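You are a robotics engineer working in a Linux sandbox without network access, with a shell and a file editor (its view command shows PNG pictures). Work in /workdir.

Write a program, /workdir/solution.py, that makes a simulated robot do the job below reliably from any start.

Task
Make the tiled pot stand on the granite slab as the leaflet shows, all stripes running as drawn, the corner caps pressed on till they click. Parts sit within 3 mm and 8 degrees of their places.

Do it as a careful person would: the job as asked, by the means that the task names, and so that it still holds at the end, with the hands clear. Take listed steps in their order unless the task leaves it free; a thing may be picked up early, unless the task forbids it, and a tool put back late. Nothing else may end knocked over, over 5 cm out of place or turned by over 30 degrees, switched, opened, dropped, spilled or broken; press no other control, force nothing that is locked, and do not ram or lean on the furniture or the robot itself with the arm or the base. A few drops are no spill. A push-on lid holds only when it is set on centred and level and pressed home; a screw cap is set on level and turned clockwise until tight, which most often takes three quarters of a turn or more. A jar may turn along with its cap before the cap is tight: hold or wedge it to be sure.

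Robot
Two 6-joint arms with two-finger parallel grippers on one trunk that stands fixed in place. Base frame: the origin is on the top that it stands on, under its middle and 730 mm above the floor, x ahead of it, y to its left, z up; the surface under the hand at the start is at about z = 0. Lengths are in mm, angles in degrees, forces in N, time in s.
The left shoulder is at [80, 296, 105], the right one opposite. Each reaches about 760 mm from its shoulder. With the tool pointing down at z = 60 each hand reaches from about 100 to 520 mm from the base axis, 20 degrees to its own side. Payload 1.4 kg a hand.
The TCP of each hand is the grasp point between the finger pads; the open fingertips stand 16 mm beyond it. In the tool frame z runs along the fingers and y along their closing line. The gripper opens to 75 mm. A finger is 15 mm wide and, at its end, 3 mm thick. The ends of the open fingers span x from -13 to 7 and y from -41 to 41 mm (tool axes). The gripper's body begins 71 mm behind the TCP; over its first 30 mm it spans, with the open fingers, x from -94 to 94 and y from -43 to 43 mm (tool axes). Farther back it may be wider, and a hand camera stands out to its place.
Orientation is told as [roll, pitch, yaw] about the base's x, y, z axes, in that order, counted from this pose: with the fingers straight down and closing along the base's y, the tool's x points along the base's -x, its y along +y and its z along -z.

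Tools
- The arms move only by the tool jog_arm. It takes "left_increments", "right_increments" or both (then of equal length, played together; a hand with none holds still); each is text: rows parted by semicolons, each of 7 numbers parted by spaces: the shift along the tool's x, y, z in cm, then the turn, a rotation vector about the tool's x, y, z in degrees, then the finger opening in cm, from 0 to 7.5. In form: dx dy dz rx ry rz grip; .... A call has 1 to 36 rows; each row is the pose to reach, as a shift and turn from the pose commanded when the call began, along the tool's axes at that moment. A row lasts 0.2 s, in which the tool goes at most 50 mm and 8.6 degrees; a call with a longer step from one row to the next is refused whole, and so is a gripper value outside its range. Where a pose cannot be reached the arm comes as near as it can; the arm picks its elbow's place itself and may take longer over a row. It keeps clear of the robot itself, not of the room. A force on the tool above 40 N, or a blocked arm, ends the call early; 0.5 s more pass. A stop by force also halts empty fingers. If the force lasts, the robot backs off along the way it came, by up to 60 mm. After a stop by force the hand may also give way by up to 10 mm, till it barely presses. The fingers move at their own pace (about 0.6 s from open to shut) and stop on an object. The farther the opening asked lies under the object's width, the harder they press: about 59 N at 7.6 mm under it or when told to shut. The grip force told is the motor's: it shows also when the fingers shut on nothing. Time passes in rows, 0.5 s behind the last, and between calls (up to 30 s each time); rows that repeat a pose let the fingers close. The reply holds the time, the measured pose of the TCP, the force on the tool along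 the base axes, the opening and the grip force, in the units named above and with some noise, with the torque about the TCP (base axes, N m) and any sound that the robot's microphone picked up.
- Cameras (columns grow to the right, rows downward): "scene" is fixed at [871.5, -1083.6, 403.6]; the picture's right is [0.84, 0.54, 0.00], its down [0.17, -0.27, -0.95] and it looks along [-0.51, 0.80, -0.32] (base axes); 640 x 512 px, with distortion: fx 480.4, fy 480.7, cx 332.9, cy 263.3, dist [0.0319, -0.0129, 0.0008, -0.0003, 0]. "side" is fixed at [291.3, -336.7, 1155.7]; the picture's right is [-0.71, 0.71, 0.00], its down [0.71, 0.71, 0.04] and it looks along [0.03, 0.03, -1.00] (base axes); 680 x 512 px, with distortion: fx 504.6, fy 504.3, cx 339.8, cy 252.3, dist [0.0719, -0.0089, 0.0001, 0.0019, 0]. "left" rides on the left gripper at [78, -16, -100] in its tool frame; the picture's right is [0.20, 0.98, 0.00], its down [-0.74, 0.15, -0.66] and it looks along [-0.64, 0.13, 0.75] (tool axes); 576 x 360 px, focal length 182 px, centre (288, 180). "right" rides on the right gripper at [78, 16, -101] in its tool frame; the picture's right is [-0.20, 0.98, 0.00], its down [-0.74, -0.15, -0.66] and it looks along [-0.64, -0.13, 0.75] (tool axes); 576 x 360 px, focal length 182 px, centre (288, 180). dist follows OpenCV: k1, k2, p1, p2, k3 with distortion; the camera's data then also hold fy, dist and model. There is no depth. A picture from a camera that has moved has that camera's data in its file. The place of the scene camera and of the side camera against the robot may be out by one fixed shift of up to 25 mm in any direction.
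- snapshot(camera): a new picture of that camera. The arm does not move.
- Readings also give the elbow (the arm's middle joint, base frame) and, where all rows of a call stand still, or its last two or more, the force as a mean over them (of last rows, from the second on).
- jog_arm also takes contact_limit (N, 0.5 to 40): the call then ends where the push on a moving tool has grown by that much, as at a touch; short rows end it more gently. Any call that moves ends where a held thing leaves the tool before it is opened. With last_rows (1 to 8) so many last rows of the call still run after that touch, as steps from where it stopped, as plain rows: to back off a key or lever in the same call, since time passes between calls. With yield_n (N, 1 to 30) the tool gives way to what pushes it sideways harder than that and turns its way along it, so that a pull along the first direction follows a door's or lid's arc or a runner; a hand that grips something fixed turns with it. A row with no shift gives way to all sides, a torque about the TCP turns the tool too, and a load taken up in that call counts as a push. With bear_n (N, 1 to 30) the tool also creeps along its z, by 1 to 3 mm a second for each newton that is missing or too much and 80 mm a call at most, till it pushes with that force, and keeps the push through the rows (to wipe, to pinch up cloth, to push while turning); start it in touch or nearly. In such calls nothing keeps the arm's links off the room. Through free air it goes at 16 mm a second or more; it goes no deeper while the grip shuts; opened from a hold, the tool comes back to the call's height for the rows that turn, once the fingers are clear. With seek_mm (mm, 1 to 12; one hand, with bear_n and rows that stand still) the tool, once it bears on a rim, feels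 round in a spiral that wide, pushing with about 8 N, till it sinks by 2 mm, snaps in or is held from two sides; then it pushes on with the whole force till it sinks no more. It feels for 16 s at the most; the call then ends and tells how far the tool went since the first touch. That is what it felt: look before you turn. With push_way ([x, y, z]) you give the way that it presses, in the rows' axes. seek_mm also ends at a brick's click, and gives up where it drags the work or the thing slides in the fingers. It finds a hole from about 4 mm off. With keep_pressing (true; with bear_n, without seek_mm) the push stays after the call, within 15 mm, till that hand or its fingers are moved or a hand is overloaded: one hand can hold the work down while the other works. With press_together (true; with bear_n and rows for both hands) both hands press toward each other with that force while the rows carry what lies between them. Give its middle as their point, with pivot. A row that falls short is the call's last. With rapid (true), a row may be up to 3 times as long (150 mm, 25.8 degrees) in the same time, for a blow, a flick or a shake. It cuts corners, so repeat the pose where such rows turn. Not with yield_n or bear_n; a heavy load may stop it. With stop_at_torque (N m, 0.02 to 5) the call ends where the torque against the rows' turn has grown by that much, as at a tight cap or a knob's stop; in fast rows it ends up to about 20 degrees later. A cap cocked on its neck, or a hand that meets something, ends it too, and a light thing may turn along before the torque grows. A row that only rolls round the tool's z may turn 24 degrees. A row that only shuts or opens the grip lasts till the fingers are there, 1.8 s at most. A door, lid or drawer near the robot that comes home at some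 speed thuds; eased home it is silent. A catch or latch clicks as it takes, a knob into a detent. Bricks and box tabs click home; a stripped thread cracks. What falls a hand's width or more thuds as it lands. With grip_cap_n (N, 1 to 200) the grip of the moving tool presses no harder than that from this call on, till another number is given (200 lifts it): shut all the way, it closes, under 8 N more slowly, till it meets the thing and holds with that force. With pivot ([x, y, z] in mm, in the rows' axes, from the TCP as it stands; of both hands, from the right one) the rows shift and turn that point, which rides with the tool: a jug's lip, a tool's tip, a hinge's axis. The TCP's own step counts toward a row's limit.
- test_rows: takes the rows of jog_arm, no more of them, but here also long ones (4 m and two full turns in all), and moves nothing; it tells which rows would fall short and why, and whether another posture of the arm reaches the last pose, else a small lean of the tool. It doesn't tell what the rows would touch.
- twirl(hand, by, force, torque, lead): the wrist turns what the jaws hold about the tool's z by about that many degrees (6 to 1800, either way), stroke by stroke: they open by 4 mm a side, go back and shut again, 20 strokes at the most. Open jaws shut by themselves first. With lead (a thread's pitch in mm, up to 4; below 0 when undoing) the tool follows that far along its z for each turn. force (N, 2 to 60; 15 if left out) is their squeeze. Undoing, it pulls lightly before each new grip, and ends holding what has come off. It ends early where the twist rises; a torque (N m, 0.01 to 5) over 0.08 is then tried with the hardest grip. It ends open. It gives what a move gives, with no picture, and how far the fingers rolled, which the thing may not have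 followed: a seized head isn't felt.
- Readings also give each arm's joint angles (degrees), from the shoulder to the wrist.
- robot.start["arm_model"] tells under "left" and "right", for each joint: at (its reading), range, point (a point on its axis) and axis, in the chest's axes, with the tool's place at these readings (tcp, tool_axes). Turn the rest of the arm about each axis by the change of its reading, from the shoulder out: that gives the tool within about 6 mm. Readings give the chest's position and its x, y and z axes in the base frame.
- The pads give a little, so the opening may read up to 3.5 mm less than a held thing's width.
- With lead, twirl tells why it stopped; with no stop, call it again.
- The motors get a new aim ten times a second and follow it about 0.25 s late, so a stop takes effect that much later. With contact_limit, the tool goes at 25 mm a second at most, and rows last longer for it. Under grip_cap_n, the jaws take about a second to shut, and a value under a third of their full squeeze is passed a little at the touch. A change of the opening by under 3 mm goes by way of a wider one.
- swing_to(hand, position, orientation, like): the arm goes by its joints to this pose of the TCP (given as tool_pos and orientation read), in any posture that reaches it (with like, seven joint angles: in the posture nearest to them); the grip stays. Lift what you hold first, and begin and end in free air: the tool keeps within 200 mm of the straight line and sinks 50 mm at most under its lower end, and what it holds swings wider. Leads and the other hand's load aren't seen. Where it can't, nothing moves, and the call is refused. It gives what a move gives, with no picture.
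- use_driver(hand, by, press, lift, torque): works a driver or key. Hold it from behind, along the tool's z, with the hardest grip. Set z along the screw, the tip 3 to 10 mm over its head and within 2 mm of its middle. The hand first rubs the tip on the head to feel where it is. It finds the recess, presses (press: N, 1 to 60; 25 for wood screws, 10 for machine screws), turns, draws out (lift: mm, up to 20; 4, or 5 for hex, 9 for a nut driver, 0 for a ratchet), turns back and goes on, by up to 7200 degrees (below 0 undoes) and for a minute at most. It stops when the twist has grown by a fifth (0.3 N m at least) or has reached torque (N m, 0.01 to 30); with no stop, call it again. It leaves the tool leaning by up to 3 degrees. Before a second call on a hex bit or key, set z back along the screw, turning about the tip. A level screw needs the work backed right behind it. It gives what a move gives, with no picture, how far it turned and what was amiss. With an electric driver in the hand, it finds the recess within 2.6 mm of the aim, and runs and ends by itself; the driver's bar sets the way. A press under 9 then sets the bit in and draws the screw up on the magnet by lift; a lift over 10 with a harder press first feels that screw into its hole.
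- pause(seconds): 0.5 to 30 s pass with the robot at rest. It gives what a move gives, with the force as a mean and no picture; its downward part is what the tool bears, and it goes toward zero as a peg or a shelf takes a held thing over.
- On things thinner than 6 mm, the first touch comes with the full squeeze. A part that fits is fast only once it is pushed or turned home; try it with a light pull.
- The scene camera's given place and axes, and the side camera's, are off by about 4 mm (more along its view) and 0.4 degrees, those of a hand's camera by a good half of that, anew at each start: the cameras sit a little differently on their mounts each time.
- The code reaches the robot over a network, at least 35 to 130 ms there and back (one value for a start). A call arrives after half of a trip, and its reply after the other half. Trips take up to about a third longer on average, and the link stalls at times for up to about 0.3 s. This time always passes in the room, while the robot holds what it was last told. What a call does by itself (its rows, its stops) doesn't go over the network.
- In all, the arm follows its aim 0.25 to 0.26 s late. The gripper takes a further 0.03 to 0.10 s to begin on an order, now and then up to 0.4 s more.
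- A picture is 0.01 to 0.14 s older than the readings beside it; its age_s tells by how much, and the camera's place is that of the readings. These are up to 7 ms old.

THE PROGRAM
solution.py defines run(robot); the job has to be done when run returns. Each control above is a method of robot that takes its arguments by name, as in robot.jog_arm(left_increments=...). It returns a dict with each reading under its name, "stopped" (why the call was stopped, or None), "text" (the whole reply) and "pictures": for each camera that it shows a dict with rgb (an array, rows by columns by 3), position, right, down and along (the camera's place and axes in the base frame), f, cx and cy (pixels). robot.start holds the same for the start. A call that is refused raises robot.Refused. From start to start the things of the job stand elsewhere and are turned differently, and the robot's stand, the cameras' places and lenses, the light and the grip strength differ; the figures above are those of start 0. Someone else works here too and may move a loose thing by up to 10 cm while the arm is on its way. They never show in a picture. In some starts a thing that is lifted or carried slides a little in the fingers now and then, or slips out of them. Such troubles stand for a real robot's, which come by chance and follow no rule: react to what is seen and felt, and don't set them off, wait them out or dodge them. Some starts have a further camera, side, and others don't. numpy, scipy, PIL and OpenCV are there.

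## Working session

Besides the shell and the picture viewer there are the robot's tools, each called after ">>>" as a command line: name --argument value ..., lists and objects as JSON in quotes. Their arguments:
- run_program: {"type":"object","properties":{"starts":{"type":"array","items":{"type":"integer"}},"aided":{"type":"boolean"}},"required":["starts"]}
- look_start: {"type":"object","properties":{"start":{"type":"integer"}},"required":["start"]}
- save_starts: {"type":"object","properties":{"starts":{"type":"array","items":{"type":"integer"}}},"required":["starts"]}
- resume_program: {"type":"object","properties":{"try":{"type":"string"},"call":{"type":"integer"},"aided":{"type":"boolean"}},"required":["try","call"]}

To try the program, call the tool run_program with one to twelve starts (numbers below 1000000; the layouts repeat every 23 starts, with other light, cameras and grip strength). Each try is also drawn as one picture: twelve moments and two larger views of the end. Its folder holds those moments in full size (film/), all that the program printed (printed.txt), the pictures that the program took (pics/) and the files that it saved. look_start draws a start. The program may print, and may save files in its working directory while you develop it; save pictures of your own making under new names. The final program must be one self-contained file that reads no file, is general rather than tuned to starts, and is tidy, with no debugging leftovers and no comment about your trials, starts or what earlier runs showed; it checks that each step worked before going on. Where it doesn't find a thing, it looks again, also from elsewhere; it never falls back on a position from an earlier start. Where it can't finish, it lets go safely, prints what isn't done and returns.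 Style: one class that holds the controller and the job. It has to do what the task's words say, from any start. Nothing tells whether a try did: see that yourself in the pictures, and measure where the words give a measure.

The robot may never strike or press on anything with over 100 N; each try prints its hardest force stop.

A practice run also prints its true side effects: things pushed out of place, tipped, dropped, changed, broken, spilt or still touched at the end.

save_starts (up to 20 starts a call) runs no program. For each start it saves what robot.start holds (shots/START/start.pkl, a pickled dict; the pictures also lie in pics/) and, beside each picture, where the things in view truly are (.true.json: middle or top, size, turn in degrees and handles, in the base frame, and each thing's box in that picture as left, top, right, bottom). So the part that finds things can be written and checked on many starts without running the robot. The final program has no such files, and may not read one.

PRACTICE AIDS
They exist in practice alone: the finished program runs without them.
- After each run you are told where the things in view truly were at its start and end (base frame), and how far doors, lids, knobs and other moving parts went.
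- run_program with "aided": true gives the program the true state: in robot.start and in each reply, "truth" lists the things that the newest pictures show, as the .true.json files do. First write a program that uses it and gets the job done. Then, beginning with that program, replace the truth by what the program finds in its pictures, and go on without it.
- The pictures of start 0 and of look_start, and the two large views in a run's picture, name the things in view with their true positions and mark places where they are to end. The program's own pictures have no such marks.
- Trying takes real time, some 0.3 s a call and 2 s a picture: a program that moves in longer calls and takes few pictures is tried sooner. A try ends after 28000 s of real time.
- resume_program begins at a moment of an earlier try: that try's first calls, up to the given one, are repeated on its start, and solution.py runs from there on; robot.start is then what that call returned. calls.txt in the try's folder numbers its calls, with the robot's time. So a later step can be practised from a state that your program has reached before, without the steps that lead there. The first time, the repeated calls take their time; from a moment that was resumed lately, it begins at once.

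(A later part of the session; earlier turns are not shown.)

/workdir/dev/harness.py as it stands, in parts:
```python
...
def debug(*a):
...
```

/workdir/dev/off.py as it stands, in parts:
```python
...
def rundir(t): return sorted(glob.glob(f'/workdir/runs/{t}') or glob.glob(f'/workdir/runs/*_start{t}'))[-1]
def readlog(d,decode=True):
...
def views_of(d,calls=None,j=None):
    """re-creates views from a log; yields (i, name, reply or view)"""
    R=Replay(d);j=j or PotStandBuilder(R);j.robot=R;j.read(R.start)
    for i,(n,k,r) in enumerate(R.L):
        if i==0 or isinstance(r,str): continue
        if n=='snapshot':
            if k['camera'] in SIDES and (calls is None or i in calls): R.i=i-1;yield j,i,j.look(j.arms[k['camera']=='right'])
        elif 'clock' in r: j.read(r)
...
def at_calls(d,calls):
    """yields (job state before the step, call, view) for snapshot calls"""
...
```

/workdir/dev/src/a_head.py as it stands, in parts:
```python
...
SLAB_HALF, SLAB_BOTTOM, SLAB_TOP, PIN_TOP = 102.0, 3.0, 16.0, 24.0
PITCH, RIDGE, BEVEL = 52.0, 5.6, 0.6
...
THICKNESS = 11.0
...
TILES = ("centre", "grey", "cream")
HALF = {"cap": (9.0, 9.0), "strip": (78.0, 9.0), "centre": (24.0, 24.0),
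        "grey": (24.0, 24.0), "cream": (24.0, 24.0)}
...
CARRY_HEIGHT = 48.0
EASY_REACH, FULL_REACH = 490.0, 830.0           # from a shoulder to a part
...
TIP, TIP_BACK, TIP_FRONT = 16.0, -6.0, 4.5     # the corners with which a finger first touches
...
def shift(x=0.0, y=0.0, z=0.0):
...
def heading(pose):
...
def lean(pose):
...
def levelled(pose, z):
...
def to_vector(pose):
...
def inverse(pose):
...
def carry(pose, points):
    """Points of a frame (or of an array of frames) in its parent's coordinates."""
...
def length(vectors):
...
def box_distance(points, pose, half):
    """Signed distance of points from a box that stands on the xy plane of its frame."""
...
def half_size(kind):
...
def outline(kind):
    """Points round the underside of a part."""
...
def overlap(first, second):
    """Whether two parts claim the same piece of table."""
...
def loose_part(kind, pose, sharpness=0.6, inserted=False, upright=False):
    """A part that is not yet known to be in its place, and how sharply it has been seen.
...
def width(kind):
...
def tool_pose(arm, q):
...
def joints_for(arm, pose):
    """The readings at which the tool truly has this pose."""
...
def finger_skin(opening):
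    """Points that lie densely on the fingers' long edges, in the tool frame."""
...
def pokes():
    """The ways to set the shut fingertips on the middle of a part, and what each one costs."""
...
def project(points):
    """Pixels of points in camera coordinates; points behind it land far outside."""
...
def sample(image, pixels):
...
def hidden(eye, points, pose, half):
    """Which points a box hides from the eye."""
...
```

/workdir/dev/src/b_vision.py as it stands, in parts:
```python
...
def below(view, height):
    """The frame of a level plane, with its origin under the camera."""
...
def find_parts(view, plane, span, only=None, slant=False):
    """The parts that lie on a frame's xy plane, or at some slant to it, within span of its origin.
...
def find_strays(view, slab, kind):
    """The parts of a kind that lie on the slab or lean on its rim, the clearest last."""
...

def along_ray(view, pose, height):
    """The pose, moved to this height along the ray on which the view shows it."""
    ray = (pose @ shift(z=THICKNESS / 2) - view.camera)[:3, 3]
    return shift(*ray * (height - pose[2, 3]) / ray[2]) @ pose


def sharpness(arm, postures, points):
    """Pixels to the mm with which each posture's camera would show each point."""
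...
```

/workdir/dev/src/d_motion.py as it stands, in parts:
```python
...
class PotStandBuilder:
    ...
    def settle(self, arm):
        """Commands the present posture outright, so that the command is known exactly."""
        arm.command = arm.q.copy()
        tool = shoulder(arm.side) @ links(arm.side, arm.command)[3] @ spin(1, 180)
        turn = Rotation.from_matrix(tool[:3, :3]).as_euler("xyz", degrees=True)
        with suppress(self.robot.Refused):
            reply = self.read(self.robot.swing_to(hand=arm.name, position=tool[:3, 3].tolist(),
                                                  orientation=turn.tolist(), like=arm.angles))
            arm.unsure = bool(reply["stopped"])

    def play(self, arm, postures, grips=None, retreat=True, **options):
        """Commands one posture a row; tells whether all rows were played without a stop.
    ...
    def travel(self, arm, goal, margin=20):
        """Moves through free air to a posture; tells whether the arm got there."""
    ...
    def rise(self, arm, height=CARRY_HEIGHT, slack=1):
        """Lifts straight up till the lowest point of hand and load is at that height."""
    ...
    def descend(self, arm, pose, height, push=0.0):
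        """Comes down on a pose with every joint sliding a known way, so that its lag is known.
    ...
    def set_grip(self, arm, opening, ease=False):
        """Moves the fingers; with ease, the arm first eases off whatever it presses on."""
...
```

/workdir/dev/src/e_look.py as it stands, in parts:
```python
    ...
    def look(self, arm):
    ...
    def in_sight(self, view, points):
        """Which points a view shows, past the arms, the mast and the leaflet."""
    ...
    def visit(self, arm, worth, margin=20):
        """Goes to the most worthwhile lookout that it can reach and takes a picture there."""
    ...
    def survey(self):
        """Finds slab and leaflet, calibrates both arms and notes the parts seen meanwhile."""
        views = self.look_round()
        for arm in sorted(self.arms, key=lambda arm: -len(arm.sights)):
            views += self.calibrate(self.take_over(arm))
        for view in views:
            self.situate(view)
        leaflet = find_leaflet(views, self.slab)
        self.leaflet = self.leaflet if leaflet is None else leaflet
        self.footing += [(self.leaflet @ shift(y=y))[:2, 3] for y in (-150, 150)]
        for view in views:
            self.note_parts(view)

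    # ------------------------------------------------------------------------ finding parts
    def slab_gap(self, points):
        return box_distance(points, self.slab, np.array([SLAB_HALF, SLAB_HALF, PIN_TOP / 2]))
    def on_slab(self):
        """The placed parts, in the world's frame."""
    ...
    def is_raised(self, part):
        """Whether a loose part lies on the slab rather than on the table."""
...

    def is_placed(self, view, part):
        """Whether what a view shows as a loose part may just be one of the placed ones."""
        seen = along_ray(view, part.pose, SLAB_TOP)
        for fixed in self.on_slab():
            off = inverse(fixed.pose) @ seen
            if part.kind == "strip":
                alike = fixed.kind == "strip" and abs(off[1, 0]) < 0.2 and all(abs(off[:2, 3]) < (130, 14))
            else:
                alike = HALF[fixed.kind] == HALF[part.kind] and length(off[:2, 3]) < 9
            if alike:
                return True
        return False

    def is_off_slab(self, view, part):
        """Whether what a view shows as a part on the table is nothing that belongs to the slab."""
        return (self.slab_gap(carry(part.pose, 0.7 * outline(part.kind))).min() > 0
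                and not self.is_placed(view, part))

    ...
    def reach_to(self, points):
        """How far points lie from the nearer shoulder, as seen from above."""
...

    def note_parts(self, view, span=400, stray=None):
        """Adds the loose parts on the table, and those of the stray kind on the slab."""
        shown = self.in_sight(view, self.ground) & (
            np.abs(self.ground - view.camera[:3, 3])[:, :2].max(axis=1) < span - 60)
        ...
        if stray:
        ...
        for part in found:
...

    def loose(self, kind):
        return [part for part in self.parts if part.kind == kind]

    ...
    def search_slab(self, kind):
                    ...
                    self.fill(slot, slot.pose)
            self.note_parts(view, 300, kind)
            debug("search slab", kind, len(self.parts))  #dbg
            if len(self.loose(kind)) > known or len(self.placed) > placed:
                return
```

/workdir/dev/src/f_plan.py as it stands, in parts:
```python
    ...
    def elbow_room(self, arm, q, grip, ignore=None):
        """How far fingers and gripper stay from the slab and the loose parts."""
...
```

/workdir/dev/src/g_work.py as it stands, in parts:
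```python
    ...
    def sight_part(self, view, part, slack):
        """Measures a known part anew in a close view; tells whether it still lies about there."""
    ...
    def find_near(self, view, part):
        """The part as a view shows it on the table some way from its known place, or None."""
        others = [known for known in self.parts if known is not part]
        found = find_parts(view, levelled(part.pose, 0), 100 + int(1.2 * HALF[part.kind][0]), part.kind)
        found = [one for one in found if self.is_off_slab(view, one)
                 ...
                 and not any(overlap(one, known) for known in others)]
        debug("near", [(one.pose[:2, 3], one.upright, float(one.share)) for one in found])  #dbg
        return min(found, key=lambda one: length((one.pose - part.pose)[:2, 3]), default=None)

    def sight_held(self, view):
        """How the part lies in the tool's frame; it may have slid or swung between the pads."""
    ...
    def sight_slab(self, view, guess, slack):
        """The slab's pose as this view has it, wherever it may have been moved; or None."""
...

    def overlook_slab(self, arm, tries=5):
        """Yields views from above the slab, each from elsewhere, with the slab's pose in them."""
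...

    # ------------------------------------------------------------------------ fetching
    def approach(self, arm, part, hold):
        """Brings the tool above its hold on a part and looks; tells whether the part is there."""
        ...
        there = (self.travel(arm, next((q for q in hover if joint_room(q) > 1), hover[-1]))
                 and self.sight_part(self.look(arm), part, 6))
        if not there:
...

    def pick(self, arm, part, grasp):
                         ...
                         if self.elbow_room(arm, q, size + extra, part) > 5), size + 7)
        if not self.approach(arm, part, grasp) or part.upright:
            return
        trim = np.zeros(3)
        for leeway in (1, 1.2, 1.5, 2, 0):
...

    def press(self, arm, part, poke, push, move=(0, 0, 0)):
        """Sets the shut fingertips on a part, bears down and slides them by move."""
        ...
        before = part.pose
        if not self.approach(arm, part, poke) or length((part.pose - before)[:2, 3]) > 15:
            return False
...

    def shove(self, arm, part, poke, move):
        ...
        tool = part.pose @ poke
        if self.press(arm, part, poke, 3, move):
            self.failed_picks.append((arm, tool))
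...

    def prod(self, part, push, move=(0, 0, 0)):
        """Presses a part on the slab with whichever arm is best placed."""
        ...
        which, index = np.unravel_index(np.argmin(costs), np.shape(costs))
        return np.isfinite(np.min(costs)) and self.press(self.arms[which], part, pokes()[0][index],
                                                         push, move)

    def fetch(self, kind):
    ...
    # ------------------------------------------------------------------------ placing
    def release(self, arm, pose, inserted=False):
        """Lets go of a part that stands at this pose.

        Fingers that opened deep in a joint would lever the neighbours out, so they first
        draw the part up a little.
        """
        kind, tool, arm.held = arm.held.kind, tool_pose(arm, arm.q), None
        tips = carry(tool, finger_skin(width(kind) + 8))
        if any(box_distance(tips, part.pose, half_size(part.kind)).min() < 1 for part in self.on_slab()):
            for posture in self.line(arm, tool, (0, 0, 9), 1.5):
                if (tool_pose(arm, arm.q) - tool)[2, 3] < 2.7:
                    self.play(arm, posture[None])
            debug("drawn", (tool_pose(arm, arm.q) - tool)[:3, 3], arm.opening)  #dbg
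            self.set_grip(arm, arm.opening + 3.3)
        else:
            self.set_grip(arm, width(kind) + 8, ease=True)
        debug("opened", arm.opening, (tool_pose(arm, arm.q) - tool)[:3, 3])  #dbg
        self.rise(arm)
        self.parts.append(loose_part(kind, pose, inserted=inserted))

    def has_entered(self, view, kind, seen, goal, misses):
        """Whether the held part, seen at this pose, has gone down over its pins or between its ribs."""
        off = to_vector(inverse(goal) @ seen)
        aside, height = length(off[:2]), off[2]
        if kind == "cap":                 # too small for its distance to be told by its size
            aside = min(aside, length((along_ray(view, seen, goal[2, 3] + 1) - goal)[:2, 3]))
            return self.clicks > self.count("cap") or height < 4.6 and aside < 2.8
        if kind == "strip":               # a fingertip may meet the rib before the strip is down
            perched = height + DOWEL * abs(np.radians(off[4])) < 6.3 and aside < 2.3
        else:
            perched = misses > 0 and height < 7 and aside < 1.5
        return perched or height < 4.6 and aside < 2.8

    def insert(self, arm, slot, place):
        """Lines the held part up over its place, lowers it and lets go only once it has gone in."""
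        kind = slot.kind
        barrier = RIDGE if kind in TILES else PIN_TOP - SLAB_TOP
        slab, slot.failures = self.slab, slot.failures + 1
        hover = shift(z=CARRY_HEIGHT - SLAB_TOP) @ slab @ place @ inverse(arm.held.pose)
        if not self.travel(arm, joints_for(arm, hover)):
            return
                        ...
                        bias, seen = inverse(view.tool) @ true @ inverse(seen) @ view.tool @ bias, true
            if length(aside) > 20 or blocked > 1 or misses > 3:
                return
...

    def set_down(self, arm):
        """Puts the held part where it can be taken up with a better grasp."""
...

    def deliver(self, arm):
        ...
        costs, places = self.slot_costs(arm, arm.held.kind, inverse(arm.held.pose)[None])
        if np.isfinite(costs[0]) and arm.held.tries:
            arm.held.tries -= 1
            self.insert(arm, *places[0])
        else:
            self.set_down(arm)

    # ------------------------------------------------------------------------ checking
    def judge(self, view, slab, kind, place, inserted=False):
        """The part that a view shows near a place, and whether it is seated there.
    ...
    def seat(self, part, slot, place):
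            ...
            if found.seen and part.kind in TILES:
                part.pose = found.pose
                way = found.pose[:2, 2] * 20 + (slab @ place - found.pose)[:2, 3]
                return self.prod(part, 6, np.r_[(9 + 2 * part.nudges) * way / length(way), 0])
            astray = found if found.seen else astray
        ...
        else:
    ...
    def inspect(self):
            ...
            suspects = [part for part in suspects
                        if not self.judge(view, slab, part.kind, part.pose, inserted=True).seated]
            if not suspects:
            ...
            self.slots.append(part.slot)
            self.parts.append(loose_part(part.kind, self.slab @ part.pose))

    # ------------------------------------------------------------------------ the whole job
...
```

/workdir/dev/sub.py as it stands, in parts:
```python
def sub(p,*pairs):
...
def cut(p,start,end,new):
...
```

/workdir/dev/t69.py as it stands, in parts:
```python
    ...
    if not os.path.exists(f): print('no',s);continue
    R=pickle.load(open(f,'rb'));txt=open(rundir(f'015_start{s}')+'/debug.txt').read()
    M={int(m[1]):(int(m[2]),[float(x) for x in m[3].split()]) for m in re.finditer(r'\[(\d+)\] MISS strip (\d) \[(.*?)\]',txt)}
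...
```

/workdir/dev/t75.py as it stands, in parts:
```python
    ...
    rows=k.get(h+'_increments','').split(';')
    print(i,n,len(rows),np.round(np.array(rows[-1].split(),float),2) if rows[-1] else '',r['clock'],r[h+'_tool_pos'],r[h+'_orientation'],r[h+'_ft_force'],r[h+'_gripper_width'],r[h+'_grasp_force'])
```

View /workdir/dev/a.png

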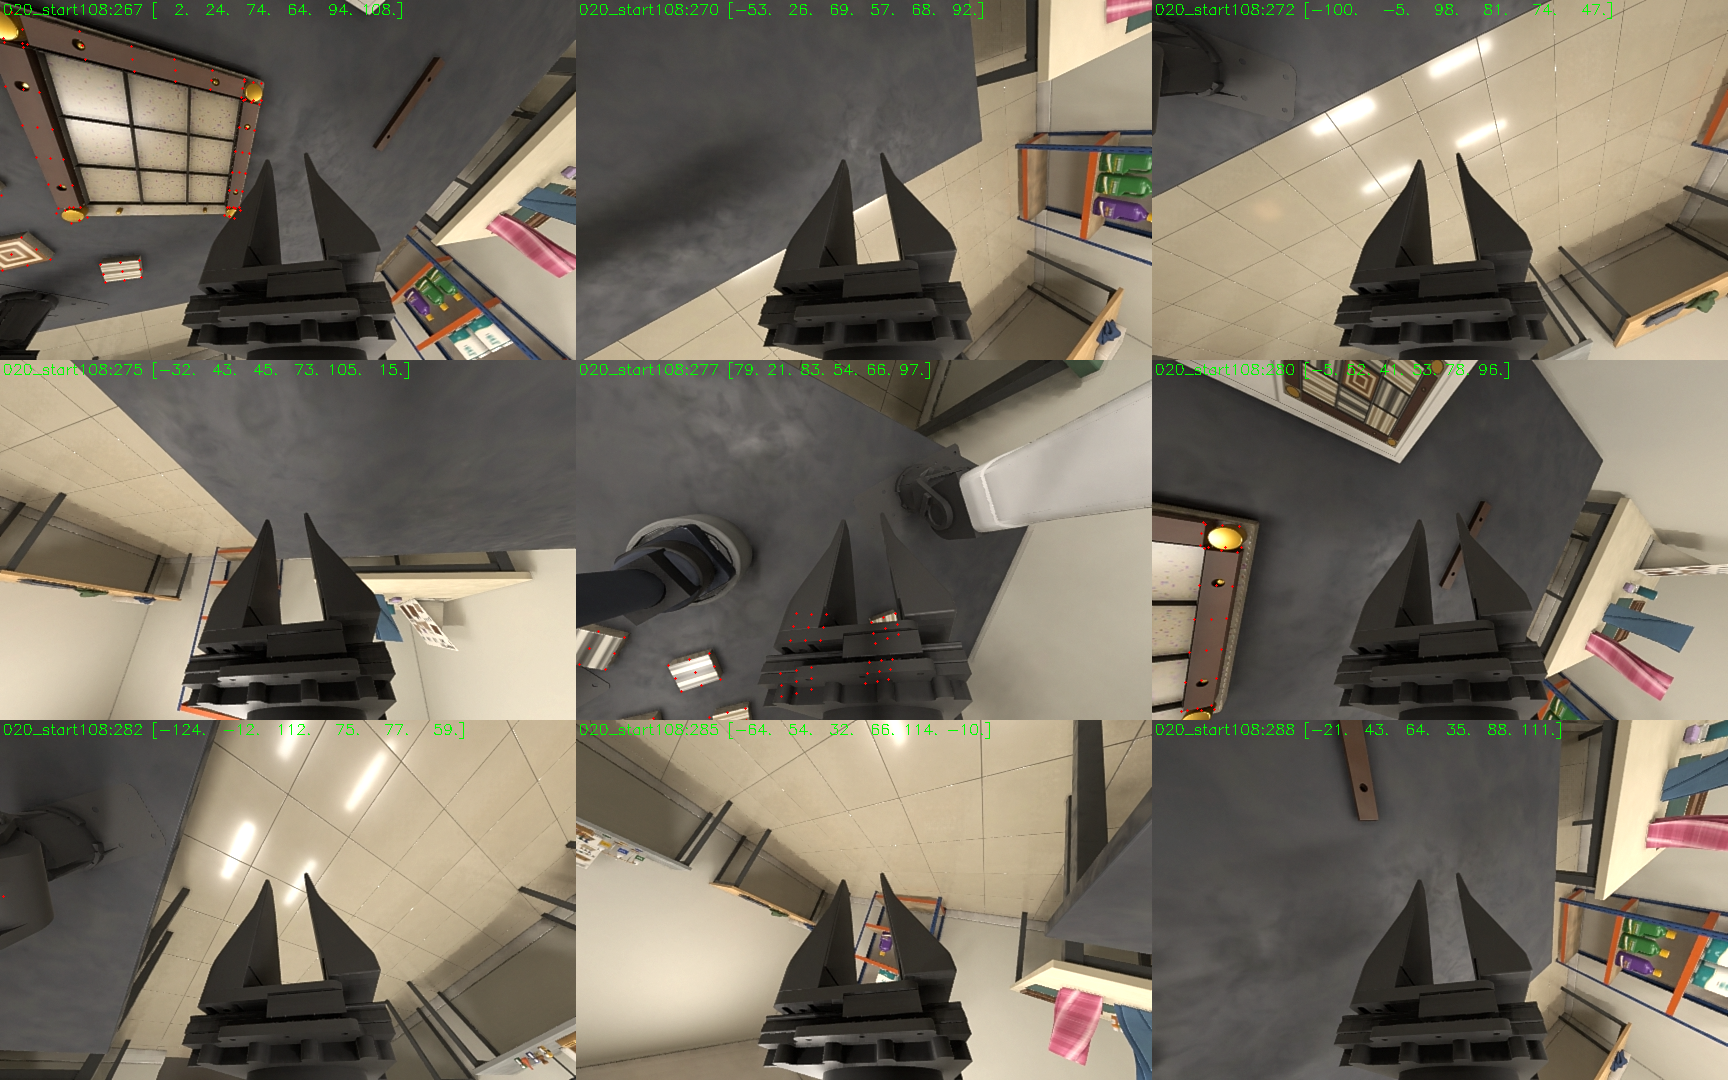

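```bash
cd /workdir/dev; cat > t76.py <<'E'
from off import *
A=[];M=[]
for d in sorted(glob.glob('/workdir/runs/020_*')):
    L=readlog(d,False); last=None
    for i,(n,k,r) in enumerate(L):
        if isinstance(r,str) or 'clock' not in r or n=='snapshot': continue
        if n=='swing_to' and last is not None:
            h=k['hand']; A.append(np.subtract(r[h+'_tool_pos'],last[h+'_tool_pos']))
        last=r
    for l in open(d+'/debug.txt'):
        m=re.match(r'\[\d+\] MISS (grey|cream|centre) 1 \[(.*?)\]',l)
        if m: M.append(np.array(m[2].split(),float))
A=np.array(A);print(len(A));print(A[:40].round(1).tolist())
M=np.array(M);print(len(M),M.mean(0),M.std(0)); e=np.abs(M[:,:2]).max(1)+24*np.radians(np.abs(M[:,5]));print(np.percentile(e,[25,50,75,90,97]))
E
python3 t76.py; sed -n '/def at_calls/,$p' off.py
```

```text
40
[[0.2, 0.3, -0.2], [0.5, -0.5, -0.2], [0.3, -0.2, -0.1], [0.4, 0.0, 0.0], [0.2, -0.3, -0.4], [0.2, 0.2, 0.0], [0.0, -0.2, 0.0], [0.8, 0.5, 0.7], [0.1, 0.4, -0.4], [-0.1, 0.2, -0.1], [0.2, -0.2, 0.0], [-0.2, 0.5, 0.3], [0.1, 0.2, 0.0], [0.1, -0.1, 0.0], [0.3, -0.5, 0.0], [1.2, -0.3, 1.1], [0.0, 0.3, 0.0], [0.0, -0.2, 0.1], [0.1, 0.0, -0.6], [-0.2, 0.2, 0.0], [0.2, -0.3, 0.0], [3.2, -3.9, -6.4], [-2.1, 4.9, -14.2], [-8.1, -7.0, -44.2], [-0.1, 0.2, -0.1], [0.0, 0.0, -0.2], [0.3, 0.1, -0.2], [0.1, -0.2, -0.1], [0.3, -0.2, -0.1], [0.3, 0.9, 3.2], [0.0, 0.0, 0.1], [-0.1, 0.2, -8.0], [5.2, 2.1, -1.4], [0.3, 0.2, 0.0], [0.4, 0.0, -0.1], [0.0, -0.1, 0.0], [0.3, 0.0, 0.0], [0.8, -0.5, 0.1], [0.3, -0.1, -0.1], [0.0, -0.1, -0.1]]
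112 [-0.11  0.08  9.18  0.02  0.02 -0.14] [1.36 1.27 1.33 0.3  0.49 0.26]
[0.87 1.37 2.17 2.95 3.45]
def at_calls(d,calls):
    """yields (job state before the step, call, view) for snapshot calls"""
    S=states(d)
    for j0,i,v in views_of(d,calls,state(d,'end')):
        j=state(d,max(x for x in S if x<i));arm=j.arms[v.arm.name=='right'];v.held=arm.held;v.arm=arm;j.situate(v)
        yield j,i,v
def overlay(v,fits,box=(188,70,388,230),s=4):
    im=cv2.resize(np.clip(v.image*1.3,0,255).astype(np.uint8),None,fx=s,fy=s,interpolation=cv2.INTER_CUBIC)
    for P,e,met in fits:
        for u,m in zip(project(carry(P,e[:,:3])),met): cv2.circle(im,tuple(np.round((u+.5)*s-.5).astype(int)),1,(0,255,0) if m else (255,0,0),-1)
    return im[box[1]*s:box[3]*s,box[0]*s:box[2]*s]
```

```bash
cd /workdir/dev; rm -rf /tmp/src_020; cp -r src /tmp/src_020; cat sub.py; python3 - <<'E'
from sub import *
G='src/g_work.py'; E='src/e_look.py'; F='src/f_plan.py'
cut(G,'    def release(self','    def has_entered','''    def release(self, arm, pose, inserted=False):
        """Lets go of a part that is to stand at this pose."""
        kind, arm.held = arm.held.kind, None
        tool = tool_pose(arm, arm.q)  #dbg
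        self.set_grip(arm, width(kind) + 8, ease=True)
        debug("opened", arm.opening, (tool_pose(arm, arm.q) - tool)[:3, 3])  #dbg
        self.rise(arm)
        self.parts.append(loose_part(kind, pose, inserted=inserted))

    def sightings(self, arm, place):
        """Brings the held part over a place, and yields (view, where it is seen, where it is to go)."""
        slab = self.slab
        hover = shift(z=CARRY_HEIGHT - SLAB_TOP) @ slab @ place @ inverse(arm.held.pose)
        if not self.travel(arm, joints_for(arm, hover)):
            return
        for slack in (6,) + (2,) * 9:
            if arm.held is None:
                return
            view = self.look(arm)
            seen = view.tool @ self.sight_held(view)
            slab = self.sight_slab(view, slab, slack)
            if slab is None:
                next(self.overlook_slab(arm), None)
                return
            debug("MISS", arm.held.kind, slack, to_vector(inverse(slab @ place) @ seen), arm.force)  #dbg
            yield view, seen, slab @ place
            if length((seen - slab @ place)[:2, 3]) > 60:
                return

    def is_hemmed_in(self, held, place):
        """Whether fingers that opened with the part at this place would meet its neighbours."""
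        fingers = carry(place @ inverse(held.pose), finger_skin(width(held.kind) + 8))
        return any(box_distance(fingers, part.pose, half_size(part.kind)).min() < 1
                   for part in self.placed)

    def let_in(self, arm, place):
        """Lets a tile slip into its field from just above it, with the fingertips over the joints.

        Fingers that opened inside a joint would lever a strip off its pins.
        """
        half = HALF[arm.held.kind][0]
        tips = np.array([(x, y, TIP) for x in (TIP_BACK, TIP_FRONT) for y in (-half, half)])
        for count, (view, seen, goal) in enumerate(self.sightings(arm, place)):
            off = to_vector(inverse(goal) @ seen)
            skew = np.abs(off[:2]).max() + half * abs(np.radians(off[5]))
            gap = carry(inverse(goal) @ view.tool, tips)[:, 2].min() - THICKNESS
            debug("let in", float(skew), float(gap))  #dbg
            if skew < 0.85 + 0.15 * count and 0.6 < gap < 4:
                return self.release(arm, self.slab @ place, inserted=True)
            grasp = inverse(seen) @ view.tool
            lift = THICKNESS + 2 - carry(grasp, tips)[:, 2].min()
            self.descend(arm, goal @ shift(z=lift) @ grasp, 9)

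''')
cut(G,'    def insert(self','    def set_down','''    def insert(self, arm, place):
        """Lines the held part up over its place, lowers it and lets go only once it has gone in."""
        kind = arm.held.kind
        barrier = RIDGE if kind in TILES else PIN_TOP - SLAB_TOP
        stage, bias, misses, blocked = "carried", np.eye(4), 0, 0
        for view, seen, goal in self.sightings(arm, place):
            seen = view.tool @ bias @ inverse(view.tool) @ seen
            *aside, height = (inverse(goal) @ seen)[:3, 3]
            if stage == "pressed":
                if self.has_entered(view, kind, seen, goal, misses):
                    return self.release(arm, self.slab @ place, inserted=True)
                misses, blocked = misses + 1, blocked + (height > barrier + 5.5)
                if kind == "cap" and 4.6 <= height < 11:
                    true = along_ray(view, seen, goal[2, 3] + barrier)     # it rests on the stud
                    if length((true - seen)[:3, 3]) < 4:
                        bias, seen = inverse(view.tool) @ true @ inverse(seen) @ view.tool @ bias, true
            if length(aside) > 20 or blocked > 1 or misses > 3:
                return
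            tool = goal @ inverse(seen) @ view.tool
            if stage == "pressed" and kind == "cap" and misses == 2 and 4.6 <= height < 11:
                down = -inverse(tool)[:3, 2]
                self.play(arm, np.array([arm.q] * 3), bear_n=6, seek_mm=3, push_way=down.tolist())
            elif stage == "lined up" and length(aside) < 4:
                self.descend(arm, tool, barrier + 10, push=4)
                stage = "pressed"
            else:
                self.descend(arm, shift(z=barrier + 4) @ tool, 9)
                stage = "lined up"

''')
sub(G,('''            yield view, seen, slab @ place
            if length((seen - slab @ place)[:2, 3]) > 60:
                return
''','''            if length((seen - slab @ place)[:2, 3]) > 20:
                return
            yield view, seen, slab @ place
'''),('if length(aside) > 20 or blocked > 1 or misses > 3:','if blocked > 1 or misses > 3:'),
('''        if np.isfinite(costs[0]) and arm.held.tries:
            arm.held.tries -= 1
            self.insert(arm, *places[0])
        else:
            self.set_down(arm)
''','''        if not np.isfinite(costs[0]) or not arm.held.tries:
            return self.set_down(arm)
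        slot, place = places[0]
        arm.held.tries -= 1
        slot.failures += 1
        if slot.kind in TILES and self.is_hemmed_in(arm.held, place):
            self.let_in(arm, place)
        else:
            self.insert(arm, place)
'''),
# pressing on parts of the slab goes by the slab
('''    def overlook_slab(self''','''    def sight_inlaid(self, view, part, slack):
        """Measures a part on the slab anew by the slab itself; tells whether that is in view."""
        place = inverse(self.slab) @ part.pose
        slab = self.sight_slab(view, self.slab, slack)
        if slab is not None:
            part.pose = slab @ place
        return slab is not None

    def overlook_slab(self'''),
('def approach(self, arm, part, hold):','def approach(self, arm, part, hold, sight):'),
('and self.sight_part(self.look(arm), part, 6))','and sight(self.look(arm), part, 6))'),
('''        if not self.approach(arm, part, grasp) or part.upright:
            return
''','''        if not self.approach(arm, part, grasp, self.sight_part) or part.upright:
            return
        if self.elbow_room(arm, joints_for(arm, part.pose @ grasp), size + 7, part) < -1.5:
            debug("no room")  #dbg
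            return
'''),
('def press(self, arm, part, poke, push, move=(0, 0, 0)):','def press(self, arm, part, poke, push, move, sight):'),
('self.approach(arm, part, poke) or','self.approach(arm, part, poke, sight) or'),
('self.press(arm, part, poke, 3, move):','self.press(arm, part, poke, 3, move, self.sight_part):'),
('''        return np.isfinite(np.min(costs)) and self.press(self.arms[which], part, pokes()[0][index],
                                                         push, move)
''','''        if np.isfinite(np.min(costs)):
            self.press(self.arms[which], part, pokes()[0][index], push, move, self.sight_inlaid)
'''),
('''                part.pose = found.pose
                way = found.pose[:2, 2] * 20 + (slab @ place - found.pose)[:2, 3]
''','''                part.pose = self.slab @ inverse(slab) @ found.pose
                way = part.pose[:2, 2] * 20 + (self.slab @ place - part.pose)[:2, 3]
'''),
('''self.judge(view, slab, part.kind, part.pose, inserted=True).seated]''','''self.judge(view, slab, part.kind, part.pose).seated]'''),
('''            self.parts.append(loose_part(part.kind, self.slab @ part.pose))
''','''            if part.kind == "strip":                   # it may stand askew on its pins
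                self.prod(loose_part(part.kind, self.slab @ part.pose), 10)
            self.parts.append(loose_part(part.kind, self.slab @ part.pose, inserted=True))
'''),
)
cut(E,'    def is_placed(self','    def is_off_slab','''    def is_placed(self, view, part):
        """Whether what a view shows as a loose part may just be one of the placed ones."""
        if part.kind == "strip":
            return lines_up(view, part, [one for one in self.on_slab() if one.kind in ("strip", "centre")])
        seen = along_ray(view, part.pose, SLAB_TOP)
        return any(HALF[one.kind] == HALF[part.kind] and length((one.pose - seen)[:2, 3]) < 9
                   for one in self.on_slab())

    def is_stray(self, view, part):
        """Whether what a view shows on the slab can truly be a loose part that rests there."""
        lying = [one for one in self.loose(part.kind) if not self.is_raised(one)]
        return (part.sharpness > 0.55 and self.is_raised(part) and part.pose[2, 3] < 36
                and carry(part.pose, outline(part.kind))[:, 2].min() > -7
                and not self.is_placed(view, part) and not lines_up(view, part, lying))

''')
cut(E,'    def note_parts(self','    def loose(self','''    def is_plausible(self, view, part, share=0.6):
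        """Whether a view can have shown that share of a part where it seems to lie, within reach."""
        corners = carry(part.pose, 0.7 * outline(part.kind) + (0, 0, THICKNESS))
        return (self.in_sight(view, corners).mean() >= share
                and self.reach_to(corners).min() < FULL_REACH)

    def note(self, part):
        """Adds a part to the known ones, unless something has been seen there more sharply."""
        rivals = [known for known in self.parts if overlap(known, part)]
        if all(part.sharpness > min(0.85 * known.sharpness, 0.7) for known in rivals):
            self.parts = [known for known in self.parts if not overlap(known, part)] + [part]

    def note_parts(self, view, span=400, stray=None):
        """Adds the loose parts on the table, and those of the stray kind on the slab."""
        shown = self.in_sight(view, self.ground) & (
            np.abs(self.ground - view.camera[:3, 3])[:, :2].max(axis=1) < span - 60)
        self.seen = np.maximum(self.seen, shown * sharpness(view.arm, view.q[None], self.ground)[0])
        for part in find_parts(view, below(view, 0), span):
            if self.is_off_slab(view, part) and self.is_plausible(view, part):
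                self.note(part)
        for part in find_strays(view, self.slab, stray) if stray else ():
            if self.is_stray(view, part) and self.is_plausible(view, part):
                self.note(part)

    def glimpses(self, view, kind, plane, span, known):
        """The parts of a kind, but for the known ones, that a view shows on the table if only in part."""
        return [part for part in find_parts(view, plane, span, kind)
                if self.is_off_slab(view, part) and self.is_plausible(view, part, 0.2)
                and not any(overlap(part, other) for other in known)]

    def follow_up(self, view, kind):
        """Takes a second look, from elsewhere, at what a view shows only in part or from afar."""
        arm, postures = view.arm, self.lookouts
        for glimpse in self.glimpses(view, kind, below(view, 0), 520, self.parts)[:3]:
            corners = carry(glimpse.pose, 1.3 * outline(kind) + (0, 0, THICKNESS))
            closer = self.visit(arm, sharpness(arm, postures, corners).min(axis=1))
            part = closer and self.find_near(closer, glimpse)
            debug("glimpse", kind, glimpse.pose[:2, 3], part and part.pose[:2, 3])  #dbg
            if part and length((part.pose - glimpse.pose)[:2, 3]) < 45:
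                return self.note(part)

''')
sub(E,('''            self.note_parts(view)
            weight *=''','''            self.note_parts(view)
            if len(self.loose(kind)) <= known:
                self.follow_up(view, kind)
            weight *='''),
('''            self.note_parts(view, 300, kind)
            debug("search slab"''','''            self.note_parts(view, 300, kind)
            if len(self.loose(kind)) <= known and len(self.placed) == placed:
                self.follow_up(view, kind)
            debug("search slab"'''))
cut(G,'        others = [known for known in self.parts if known is not part]\n        found = find_parts','        debug("near"','''        found = self.glimpses(view, part.kind, levelled(part.pose, 0), 100 + int(1.2 * HALF[part.kind][0]),
                              [known for known in self.parts if known is not part])
''')
sub('src/b_vision.py',('def along_ray(','''def lines_up(view, part, others):
    """Whether most of what a view shows of a part lies on the same rays as these others."""
    eye, half = view.camera[:3, 3], HALF[part.kind][0]
    points = carry(part.pose, np.array([(x, 0, THICKNESS) for x in np.linspace(-half, half, 25)]))
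    points = points[sample(view.clear, project(carry(inverse(view.camera), points))) > 0.99]
    covered = np.zeros(len(points), bool)
    for other in others:
        covered |= hidden(eye, eye + 3 * (points - eye), other.pose, half_size(other.kind) + (4, 4, 0))
    return 2 * covered.sum() > len(points)


def along_ray('''))
E
sed -n '/def shoves/,/def choose_shove/p' src/f_plan.py >/dev/null; ./build.sh
```

```text
def sub(p,*pairs):
    p='/workdir/dev/src/'+p;s=open(p).read()
    for a,b in pairs:
        assert s.count(a)==1,(p,a,s.count(a))
        s=s.replace(a,b)
    open(p,'w').write(s)
def cut(p,start,end,new):
    p='/workdir/dev/src/'+p;s=open(p).read();assert s.count(start)==1,(start,s.count(start))
    i=s.index(start);k=len(s) if end is None else s.index(end,i+1);open(p,'w').write(s[:i]+new+s[k:])
2078 ../solution.pyTraceback (most recent call last):
  File "<stdin>", line 3, in <module>
  File "/workdir/dev/sub.py", line 8, in cut
    p='/workdir/dev/src/'+p;s=open(p).read();assert s.count(start)==1,(start,s.count(start))
                              ~~~~^^^
FileNotFoundError: [Errno 2] No such file or directory: '/workdir/dev/src/src/g_work.py'
```

```bash
ls -t /tmp/bash_jobs.*/ | head -3; d=$(ls -td /tmp/bash_jobs.*/* | sed -n 2p); ls -la $d
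```

```text
6b5b5dce2d5f
b635372576d3
total 24
drwx------ 2 agent agent 4096 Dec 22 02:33 .
drwx------ 4 agent agent 4096 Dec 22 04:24 ..
-rw-r--r-- 1 agent agent    5 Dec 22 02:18 pid
-rw-r--r-- 1 agent agent    2 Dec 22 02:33 rc
-rw-r--r-- 1 agent agent    0 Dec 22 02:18 stderr
-rw-r--r-- 1 agent agent 1211 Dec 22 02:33 stdout
-rw-r--r-- 1 agent agent  312 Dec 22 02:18 waiter
```

```bash
cd /workdir/dev; cat > /tmp/e1.py <<'E'
from sub import *
G='g_work.py'; E='e_look.py'; F='f_plan.py'
cut(G,'    def release(self','    def has_entered','''    def release(self, arm, pose, inserted=False):
        """Lets go of a part that is to stand at this pose."""
        kind, arm.held = arm.held.kind, None
        tool = tool_pose(arm, arm.q)  #dbg
        self.set_grip(arm, width(kind) + 8, ease=True)
        debug("opened", arm.opening, (tool_pose(arm, arm.q) - tool)[:3, 3])  #dbg
        self.rise(arm)
        self.parts.append(loose_part(kind, pose, inserted=inserted))

    def sightings(self, arm, place):
        """Brings the held part over a place, and yields (view, where it is seen, where it is to go)."""
        slab = self.slab
        hover = shift(z=CARRY_HEIGHT - SLAB_TOP) @ slab @ place @ inverse(arm.held.pose)
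        if not self.travel(arm, joints_for(arm, hover)):
            return
        for slack in (6,) + (2,) * 9:
            if arm.held is None:
                return
            view = self.look(arm)
            seen = view.tool @ self.sight_held(view)
            slab = self.sight_slab(view, slab, slack)
            if slab is None:
                next(self.overlook_slab(arm), None)
                return
            debug("MISS", arm.held.kind, slack, to_vector(inverse(slab @ place) @ seen), arm.force)  #dbg
            if length((seen - slab @ place)[:2, 3]) > 20:
                return
            yield view, seen, slab @ place

    def is_hemmed_in(self, held, place):
        """Whether fingers that opened with the part at this place would meet its neighbours."""
        fingers = carry(place @ inverse(held.pose), finger_skin(width(held.kind) + 8))
        return any(box_distance(fingers, part.pose, half_size(part.kind)).min() < 1
                   for part in self.placed)

    def let_in(self, arm, place):
        """Lets a tile slip into its field from just above it, with the fingertips over the joints.

        Fingers that opened inside a joint would lever a strip off its pins.
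        """
        half = HALF[arm.held.kind][0]
        tips = np.array([(x, y, TIP) for x in (TIP_BACK, TIP_FRONT) for y in (-half, half)])
        for count, (view, seen, goal) in enumerate(self.sightings(arm, place)):
            off = to_vector(inverse(goal) @ seen)
            skew = np.abs(off[:2]).max() + half * abs(np.radians(off[5]))
            gap = carry(inverse(goal) @ view.tool, tips)[:, 2].min() - THICKNESS
            debug("let in", float(skew), float(gap))  #dbg
            if skew < 0.85 + 0.15 * count and 0.6 < gap < 4:
                return self.release(arm, self.slab @ place, inserted=True)
            grasp = inverse(seen) @ view.tool
            lift = THICKNESS + 2 - carry(grasp, tips)[:, 2].min()
            self.descend(arm, goal @ shift(z=lift) @ grasp, 9)

''')
cut(G,'    def insert(self','    def set_down','''    def insert(self, arm, place):
        """Lines the held part up over its place, lowers it and lets go only once it has gone in."""
        kind = arm.held.kind
        barrier = RIDGE if kind in TILES else PIN_TOP - SLAB_TOP
        stage, bias, misses, blocked = "carried", np.eye(4), 0, 0
        for view, seen, goal in self.sightings(arm, place):
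            seen = view.tool @ bias @ inverse(view.tool) @ seen
            *aside, height = (inverse(goal) @ seen)[:3, 3]
            if stage == "pressed":
                if self.has_entered(view, kind, seen, goal, misses):
                    return self.release(arm, self.slab @ place, inserted=True)
                misses, blocked = misses + 1, blocked + (height > barrier + 5.5)
                if kind == "cap" and 4.6 <= height < 11:
                    true = along_ray(view, seen, goal[2, 3] + barrier)     # it rests on the stud
                    if length((true - seen)[:3, 3]) < 4:
                        bias, seen = inverse(view.tool) @ true @ inverse(seen) @ view.tool @ bias, true
            if blocked > 1 or misses > 3:
                return
            tool = goal @ inverse(seen) @ view.tool
            if stage == "pressed" and kind == "cap" and misses == 2 and 4.6 <= height < 11:
                down = -inverse(tool)[:3, 2]
                self.play(arm, np.array([arm.q] * 3), bear_n=6, seek_mm=3, push_way=down.tolist())
            elif stage == "lined up" and length(aside) < 4:
                self.descend(arm, tool, barrier + 10, push=4)
                stage = "pressed"
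            else:
                self.descend(arm, shift(z=barrier + 4) @ tool, 9)
                stage = "lined up"

''')
sub(G,
('''        if np.isfinite(costs[0]) and arm.held.tries:
            arm.held.tries -= 1
            self.insert(arm, *places[0])
        else:
            self.set_down(arm)
''','''        if not np.isfinite(costs[0]) or not arm.held.tries:
            return self.set_down(arm)
        slot, place = places[0]
        arm.held.tries -= 1
        slot.failures += 1
        if slot.kind in TILES and self.is_hemmed_in(arm.held, place):
            self.let_in(arm, place)
        else:
            self.insert(arm, place)
'''),
('''    def overlook_slab(self''','''    def sight_inlaid(self, view, part, slack):
        """Measures a part on the slab anew by the slab itself; tells whether that is in view."""
        place = inverse(self.slab) @ part.pose
        slab = self.sight_slab(view, self.slab, slack)
        if slab is not None:
            part.pose = slab @ place
        return slab is not None

    def overlook_slab(self'''),
('def approach(self, arm, part, hold):','def approach(self, arm, part, hold, sight):'),
('and self.sight_part(self.look(arm), part, 6))','and sight(self.look(arm), part, 6))'),
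('''        if not self.approach(arm, part, grasp) or part.upright:
            return
''','''        if not self.approach(arm, part, grasp, self.sight_part) or part.upright:
            return
        if self.elbow_room(arm, joints_for(arm, part.pose @ grasp), size + 7, part) < -1.5:
            debug("no room")  #dbg
            return
'''),
('def press(self, arm, part, poke, push, move=(0, 0, 0)):','def press(self, arm, part, poke, push, move, sight):'),
('self.approach(arm, part, poke) or','self.approach(arm, part, poke, sight) or'),
('self.press(arm, part, poke, 3, move):','self.press(arm, part, poke, 3, move, self.sight_part):'),
('''        return np.isfinite(np.min(costs)) and self.press(self.arms[which], part, pokes()[0][index],
                                                         push, move)
''','''        if np.isfinite(np.min(costs)):
            self.press(self.arms[which], part, pokes()[0][index], push, move, self.sight_inlaid)
'''),
('''                part.pose = found.pose
                way = found.pose[:2, 2] * 20 + (slab @ place - found.pose)[:2, 3]
''','''                part.pose = self.slab @ inverse(slab) @ found.pose
                way = part.pose[:2, 2] * 20 + (self.slab @ place - part.pose)[:2, 3]
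'''),
('''self.judge(view, slab, part.kind, part.pose, inserted=True).seated]''','''self.judge(view, slab, part.kind, part.pose).seated]'''),
('''            self.parts.append(loose_part(part.kind, self.slab @ part.pose))
''','''            if part.kind == "strip":                   # it may stand askew on its pins
                self.prod(loose_part(part.kind, self.slab @ part.pose), 10)
            self.parts.append(loose_part(part.kind, self.slab @ part.pose, inserted=True))
'''),
)
cut(E,'    def is_placed(self','    def is_off_slab','''    def is_placed(self, view, part):
        """Whether what a view shows as a loose part may just be one of the placed ones."""
        if part.kind == "strip":
            return lines_up(view, part, [one for one in self.on_slab() if one.kind in ("strip", "centre")])
        seen = along_ray(view, part.pose, SLAB_TOP)
        return any(HALF[one.kind] == HALF[part.kind] and length((one.pose - seen)[:2, 3]) < 9
                   for one in self.on_slab())

    def is_stray(self, view, part):
        """Whether what a view shows on the slab can truly be a loose part that rests there."""
        lying = [one for one in self.loose(part.kind) if not self.is_raised(one)]
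        return (part.sharpness > 0.55 and self.is_raised(part) and part.pose[2, 3] < 36
                and carry(part.pose, outline(part.kind))[:, 2].min() > -7
                and not self.is_placed(view, part) and not lines_up(view, part, lying))

''')
cut(E,'    def note_parts(self','    def loose(self','''    def is_plausible(self, view, part, share=0.6):
        """Whether a view can have shown that share of a part where it seems to lie, within reach."""
        corners = carry(part.pose, 0.7 * outline(part.kind) + (0, 0, THICKNESS))
        return (self.in_sight(view, corners).mean() >= share
                and self.reach_to(corners).min() < FULL_REACH)

    def note(self, part):
        """Adds a part to the known ones, unless something has been seen there more sharply."""
        rivals = [known for known in self.parts if overlap(known, part)]
        if all(part.sharpness > min(0.85 * known.sharpness, 0.7) for known in rivals):
            self.parts = [known for known in self.parts if not overlap(known, part)] + [part]

    def note_parts(self, view, span=400, stray=None):
        """Adds the loose parts on the table, and those of the stray kind on the slab."""
        shown = self.in_sight(view, self.ground) & (
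            np.abs(self.ground - view.camera[:3, 3])[:, :2].max(axis=1) < span - 60)
        self.seen = np.maximum(self.seen, shown * sharpness(view.arm, view.q[None], self.ground)[0])
        for part in find_parts(view, below(view, 0), span):
            if self.is_off_slab(view, part) and self.is_plausible(view, part):
                self.note(part)
        for part in find_strays(view, self.slab, stray) if stray else ():
            if self.is_stray(view, part) and self.is_plausible(view, part):
                self.note(part)

    def glimpses(self, view, kind, plane, span, known):
        """The parts of a kind, but for the known ones, that a view shows on the table if only in part."""
        return [part for part in find_parts(view, plane, span, kind)
                if self.is_off_slab(view, part) and self.is_plausible(view, part, 0.2)
                and not any(overlap(part, other) for other in known)]

    def follow_up(self, view, kind):
        """Takes a second look, from elsewhere, at what a view shows only in part or from afar."""
        arm, postures = view.arm, self.lookouts
        for glimpse in self.glimpses(view, kind, below(view, 0), 520, self.parts)[:3]:
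            corners = carry(glimpse.pose, 1.3 * outline(kind) + (0, 0, THICKNESS))
            closer = self.visit(arm, sharpness(arm, postures, corners).min(axis=1))
            part = closer and self.find_near(closer, glimpse)
            debug("glimpse", kind, glimpse.pose[:2, 3], part and part.pose[:2, 3])  #dbg
            if part and length((part.pose - glimpse.pose)[:2, 3]) < 45:
                return self.note(part)

''')
sub(E,('''            self.note_parts(view)
            weight *=''','''            self.note_parts(view)
            if len(self.loose(kind)) <= known:
                self.follow_up(view, kind)
            weight *='''),
('''            self.note_parts(view, 300, kind)
            debug("search slab"''','''            self.note_parts(view, 300, kind)
            if len(self.loose(kind)) <= known and len(self.placed) == placed:
                self.follow_up(view, kind)
            debug("search slab"'''))
cut(G,'        others = [known for known in self.parts if known is not part]\n        found = find_parts','        debug("near"','''        found = self.glimpses(view, part.kind, levelled(part.pose, 0), 100 + int(1.2 * HALF[part.kind][0]),
                              [known for known in self.parts if known is not part])
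''')
sub('b_vision.py',('def along_ray(','''def lines_up(view, part, others):
    """Whether most of what a view shows of a part lies on the same rays as these others."""
    eye, half = view.camera[:3, 3], HALF[part.kind][0]
    points = carry(part.pose, np.array([(x, 0, THICKNESS) for x in np.linspace(-half, half, 25)]))
    points = points[sample(view.clear, project(carry(inverse(view.camera), points))) > 0.99]
    covered = np.zeros(len(points), bool)
    for other in others:
        covered |= hidden(eye, eye + 3 * (points - eye), other.pose, half_size(other.kind) + (4, 4, 0))
    return 2 * covered.sum() > len(points)


def along_ray('''))
E
PYTHONPATH=. python3 /tmp/e1.py; ./build.sh
cat > t77.py <<'E'
from off import *
import off; off.debug=lambda *a:0
def show(ps): return [(p.pose[:3,3].round().tolist(),round(float(heading(p.pose))),round(float(lean(p.pose))),'U'*p.upright,round(float(p.share),2),round(float(p.likeness),2)) for p in ps]
for a in sys.argv[2:]:
    t,c=a.split(':');d=rundir(t);kind=sys.argv[1]
    for j,i,v in at_calls(d,[int(x) for x in c.split(',')]):
        j.parts=[p for p in j.parts if p.kind!=kind]
        t0=time.time();j.note_parts(v,300,kind);t1=time.time()
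        g=j.glimpses(v,kind,below(v,0),520,j.parts)
        print(t,i,'noted',show(j.loose(kind)),'glimpses',show(g),round(t1-t0,1),round(time.time()-t1,1))
E
python3 t77.py strip 020_start108:267,270,272,275,277,280,282,285,288,304,306,308,310,312,314,320,326 2>&1 | tail -20
```

```text
2153 ../solution.py
020_start108 267 noted [] glimpses [([747.0, -388.0, -1.0], 35, 0, '', 1.0, 1.0)] 32.0 1.5
020_start108 270 noted [] glimpses [] 1.2 1.1
020_start108 272 noted [] glimpses [] 1.3 1.1
020_start108 275 noted [] glimpses [] 13.7 1.1
020_start108 277 noted [] glimpses [] 1.2 1.1
020_start108 280 noted [] glimpses [([747.0, -388.0, -2.0], 36, 0, '', 1.0, 0.96)] 18.9 1.4
020_start108 282 noted [] glimpses [] 1.0 1.2
020_start108 285 noted [] glimpses [] 1.0 1.0
020_start108 288 noted [] glimpses [([748.0, -384.0, -1.0], 35, 0, '', 0.73, 1.0)] 11.4 1.3
020_start108 304 noted [] glimpses [] 25.1 1.8
020_start108 306 noted [] glimpses [] 19.5 1.6
020_start108 308 noted [] glimpses [([749.0, -388.0, -1.0], 36, 0, '', 0.99, 1.0)] 28.4 1.6
020_start108 310 noted [] glimpses [] 18.7 1.4
020_start108 312 noted [] glimpses [([749.0, -389.0, -1.0], 36, 0, '', 1.0, 1.0)] 28.1 1.4
020_start108 314 noted [] glimpses [] 20.1 1.4
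020_start108 320 noted [] glimpses [] 15.8 1.5
020_start108 326 noted [] glimpses [] 19.8 1.2
```

```bash
cd /workdir/dev; (python3 t77.py strip 020_start92:498,500,502,504,506,508,510,513,529,531,533,560,562 > /tmp/o1.txt 2>&1 &) ; python3 t77.py strip 020_start93:507,509,511,513,517,519,522,544,546,560,562 2>&1 | tail -20; sleep 20; cat /tmp/o1.txt; python3 shw.py 020_start92:500,504,533 020_start93:509,513,562
```

```text
020_start93 507 noted [] glimpses [] 28.8 1.5
020_start93 509 noted [([335.0, 96.0, 10.0], -47, 59, '', 0.62, 0.92)] glimpses [] 21.8 1.5
020_start93 511 noted [([328.0, 94.0, 12.0], -50, 11, '', 0.89, 0.87)] glimpses [] 27.0 1.8
020_start93 513 noted [] glimpses [] 20.9 1.6
020_start93 517 noted [] glimpses [] 22.0 1.4
020_start93 519 noted [([328.0, 93.0, 5.0], -50, 10, '', 1.0, 0.99)] glimpses [] 27.7 1.9
020_start93 522 noted [([328.0, 93.0, 6.0], -50, 11, '', 1.0, 1.0)] glimpses [] 26.4 1.9
020_start93 544 noted [([328.0, 91.0, -1.0], 135, 0, '', 0.69, 0.9)] glimpses [] 22.2 1.3
020_start93 546 noted [([327.0, 94.0, 6.0], -49, 27, '', 0.94, 1.0)] glimpses [] 23.0 1.5
020_start93 560 noted [([327.0, 94.0, 9.0], -50, 24, '', 1.0, 1.0)] glimpses [] 23.0 1.5
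020_start93 562 noted [([291.0, 127.0, 28.0], -54, 46, '', 0.63, 0.98), ([331.0, 91.0, 4.0], -50, 37, '', 0.96, 1.0)] glimpses [] 17.8 1.3
```

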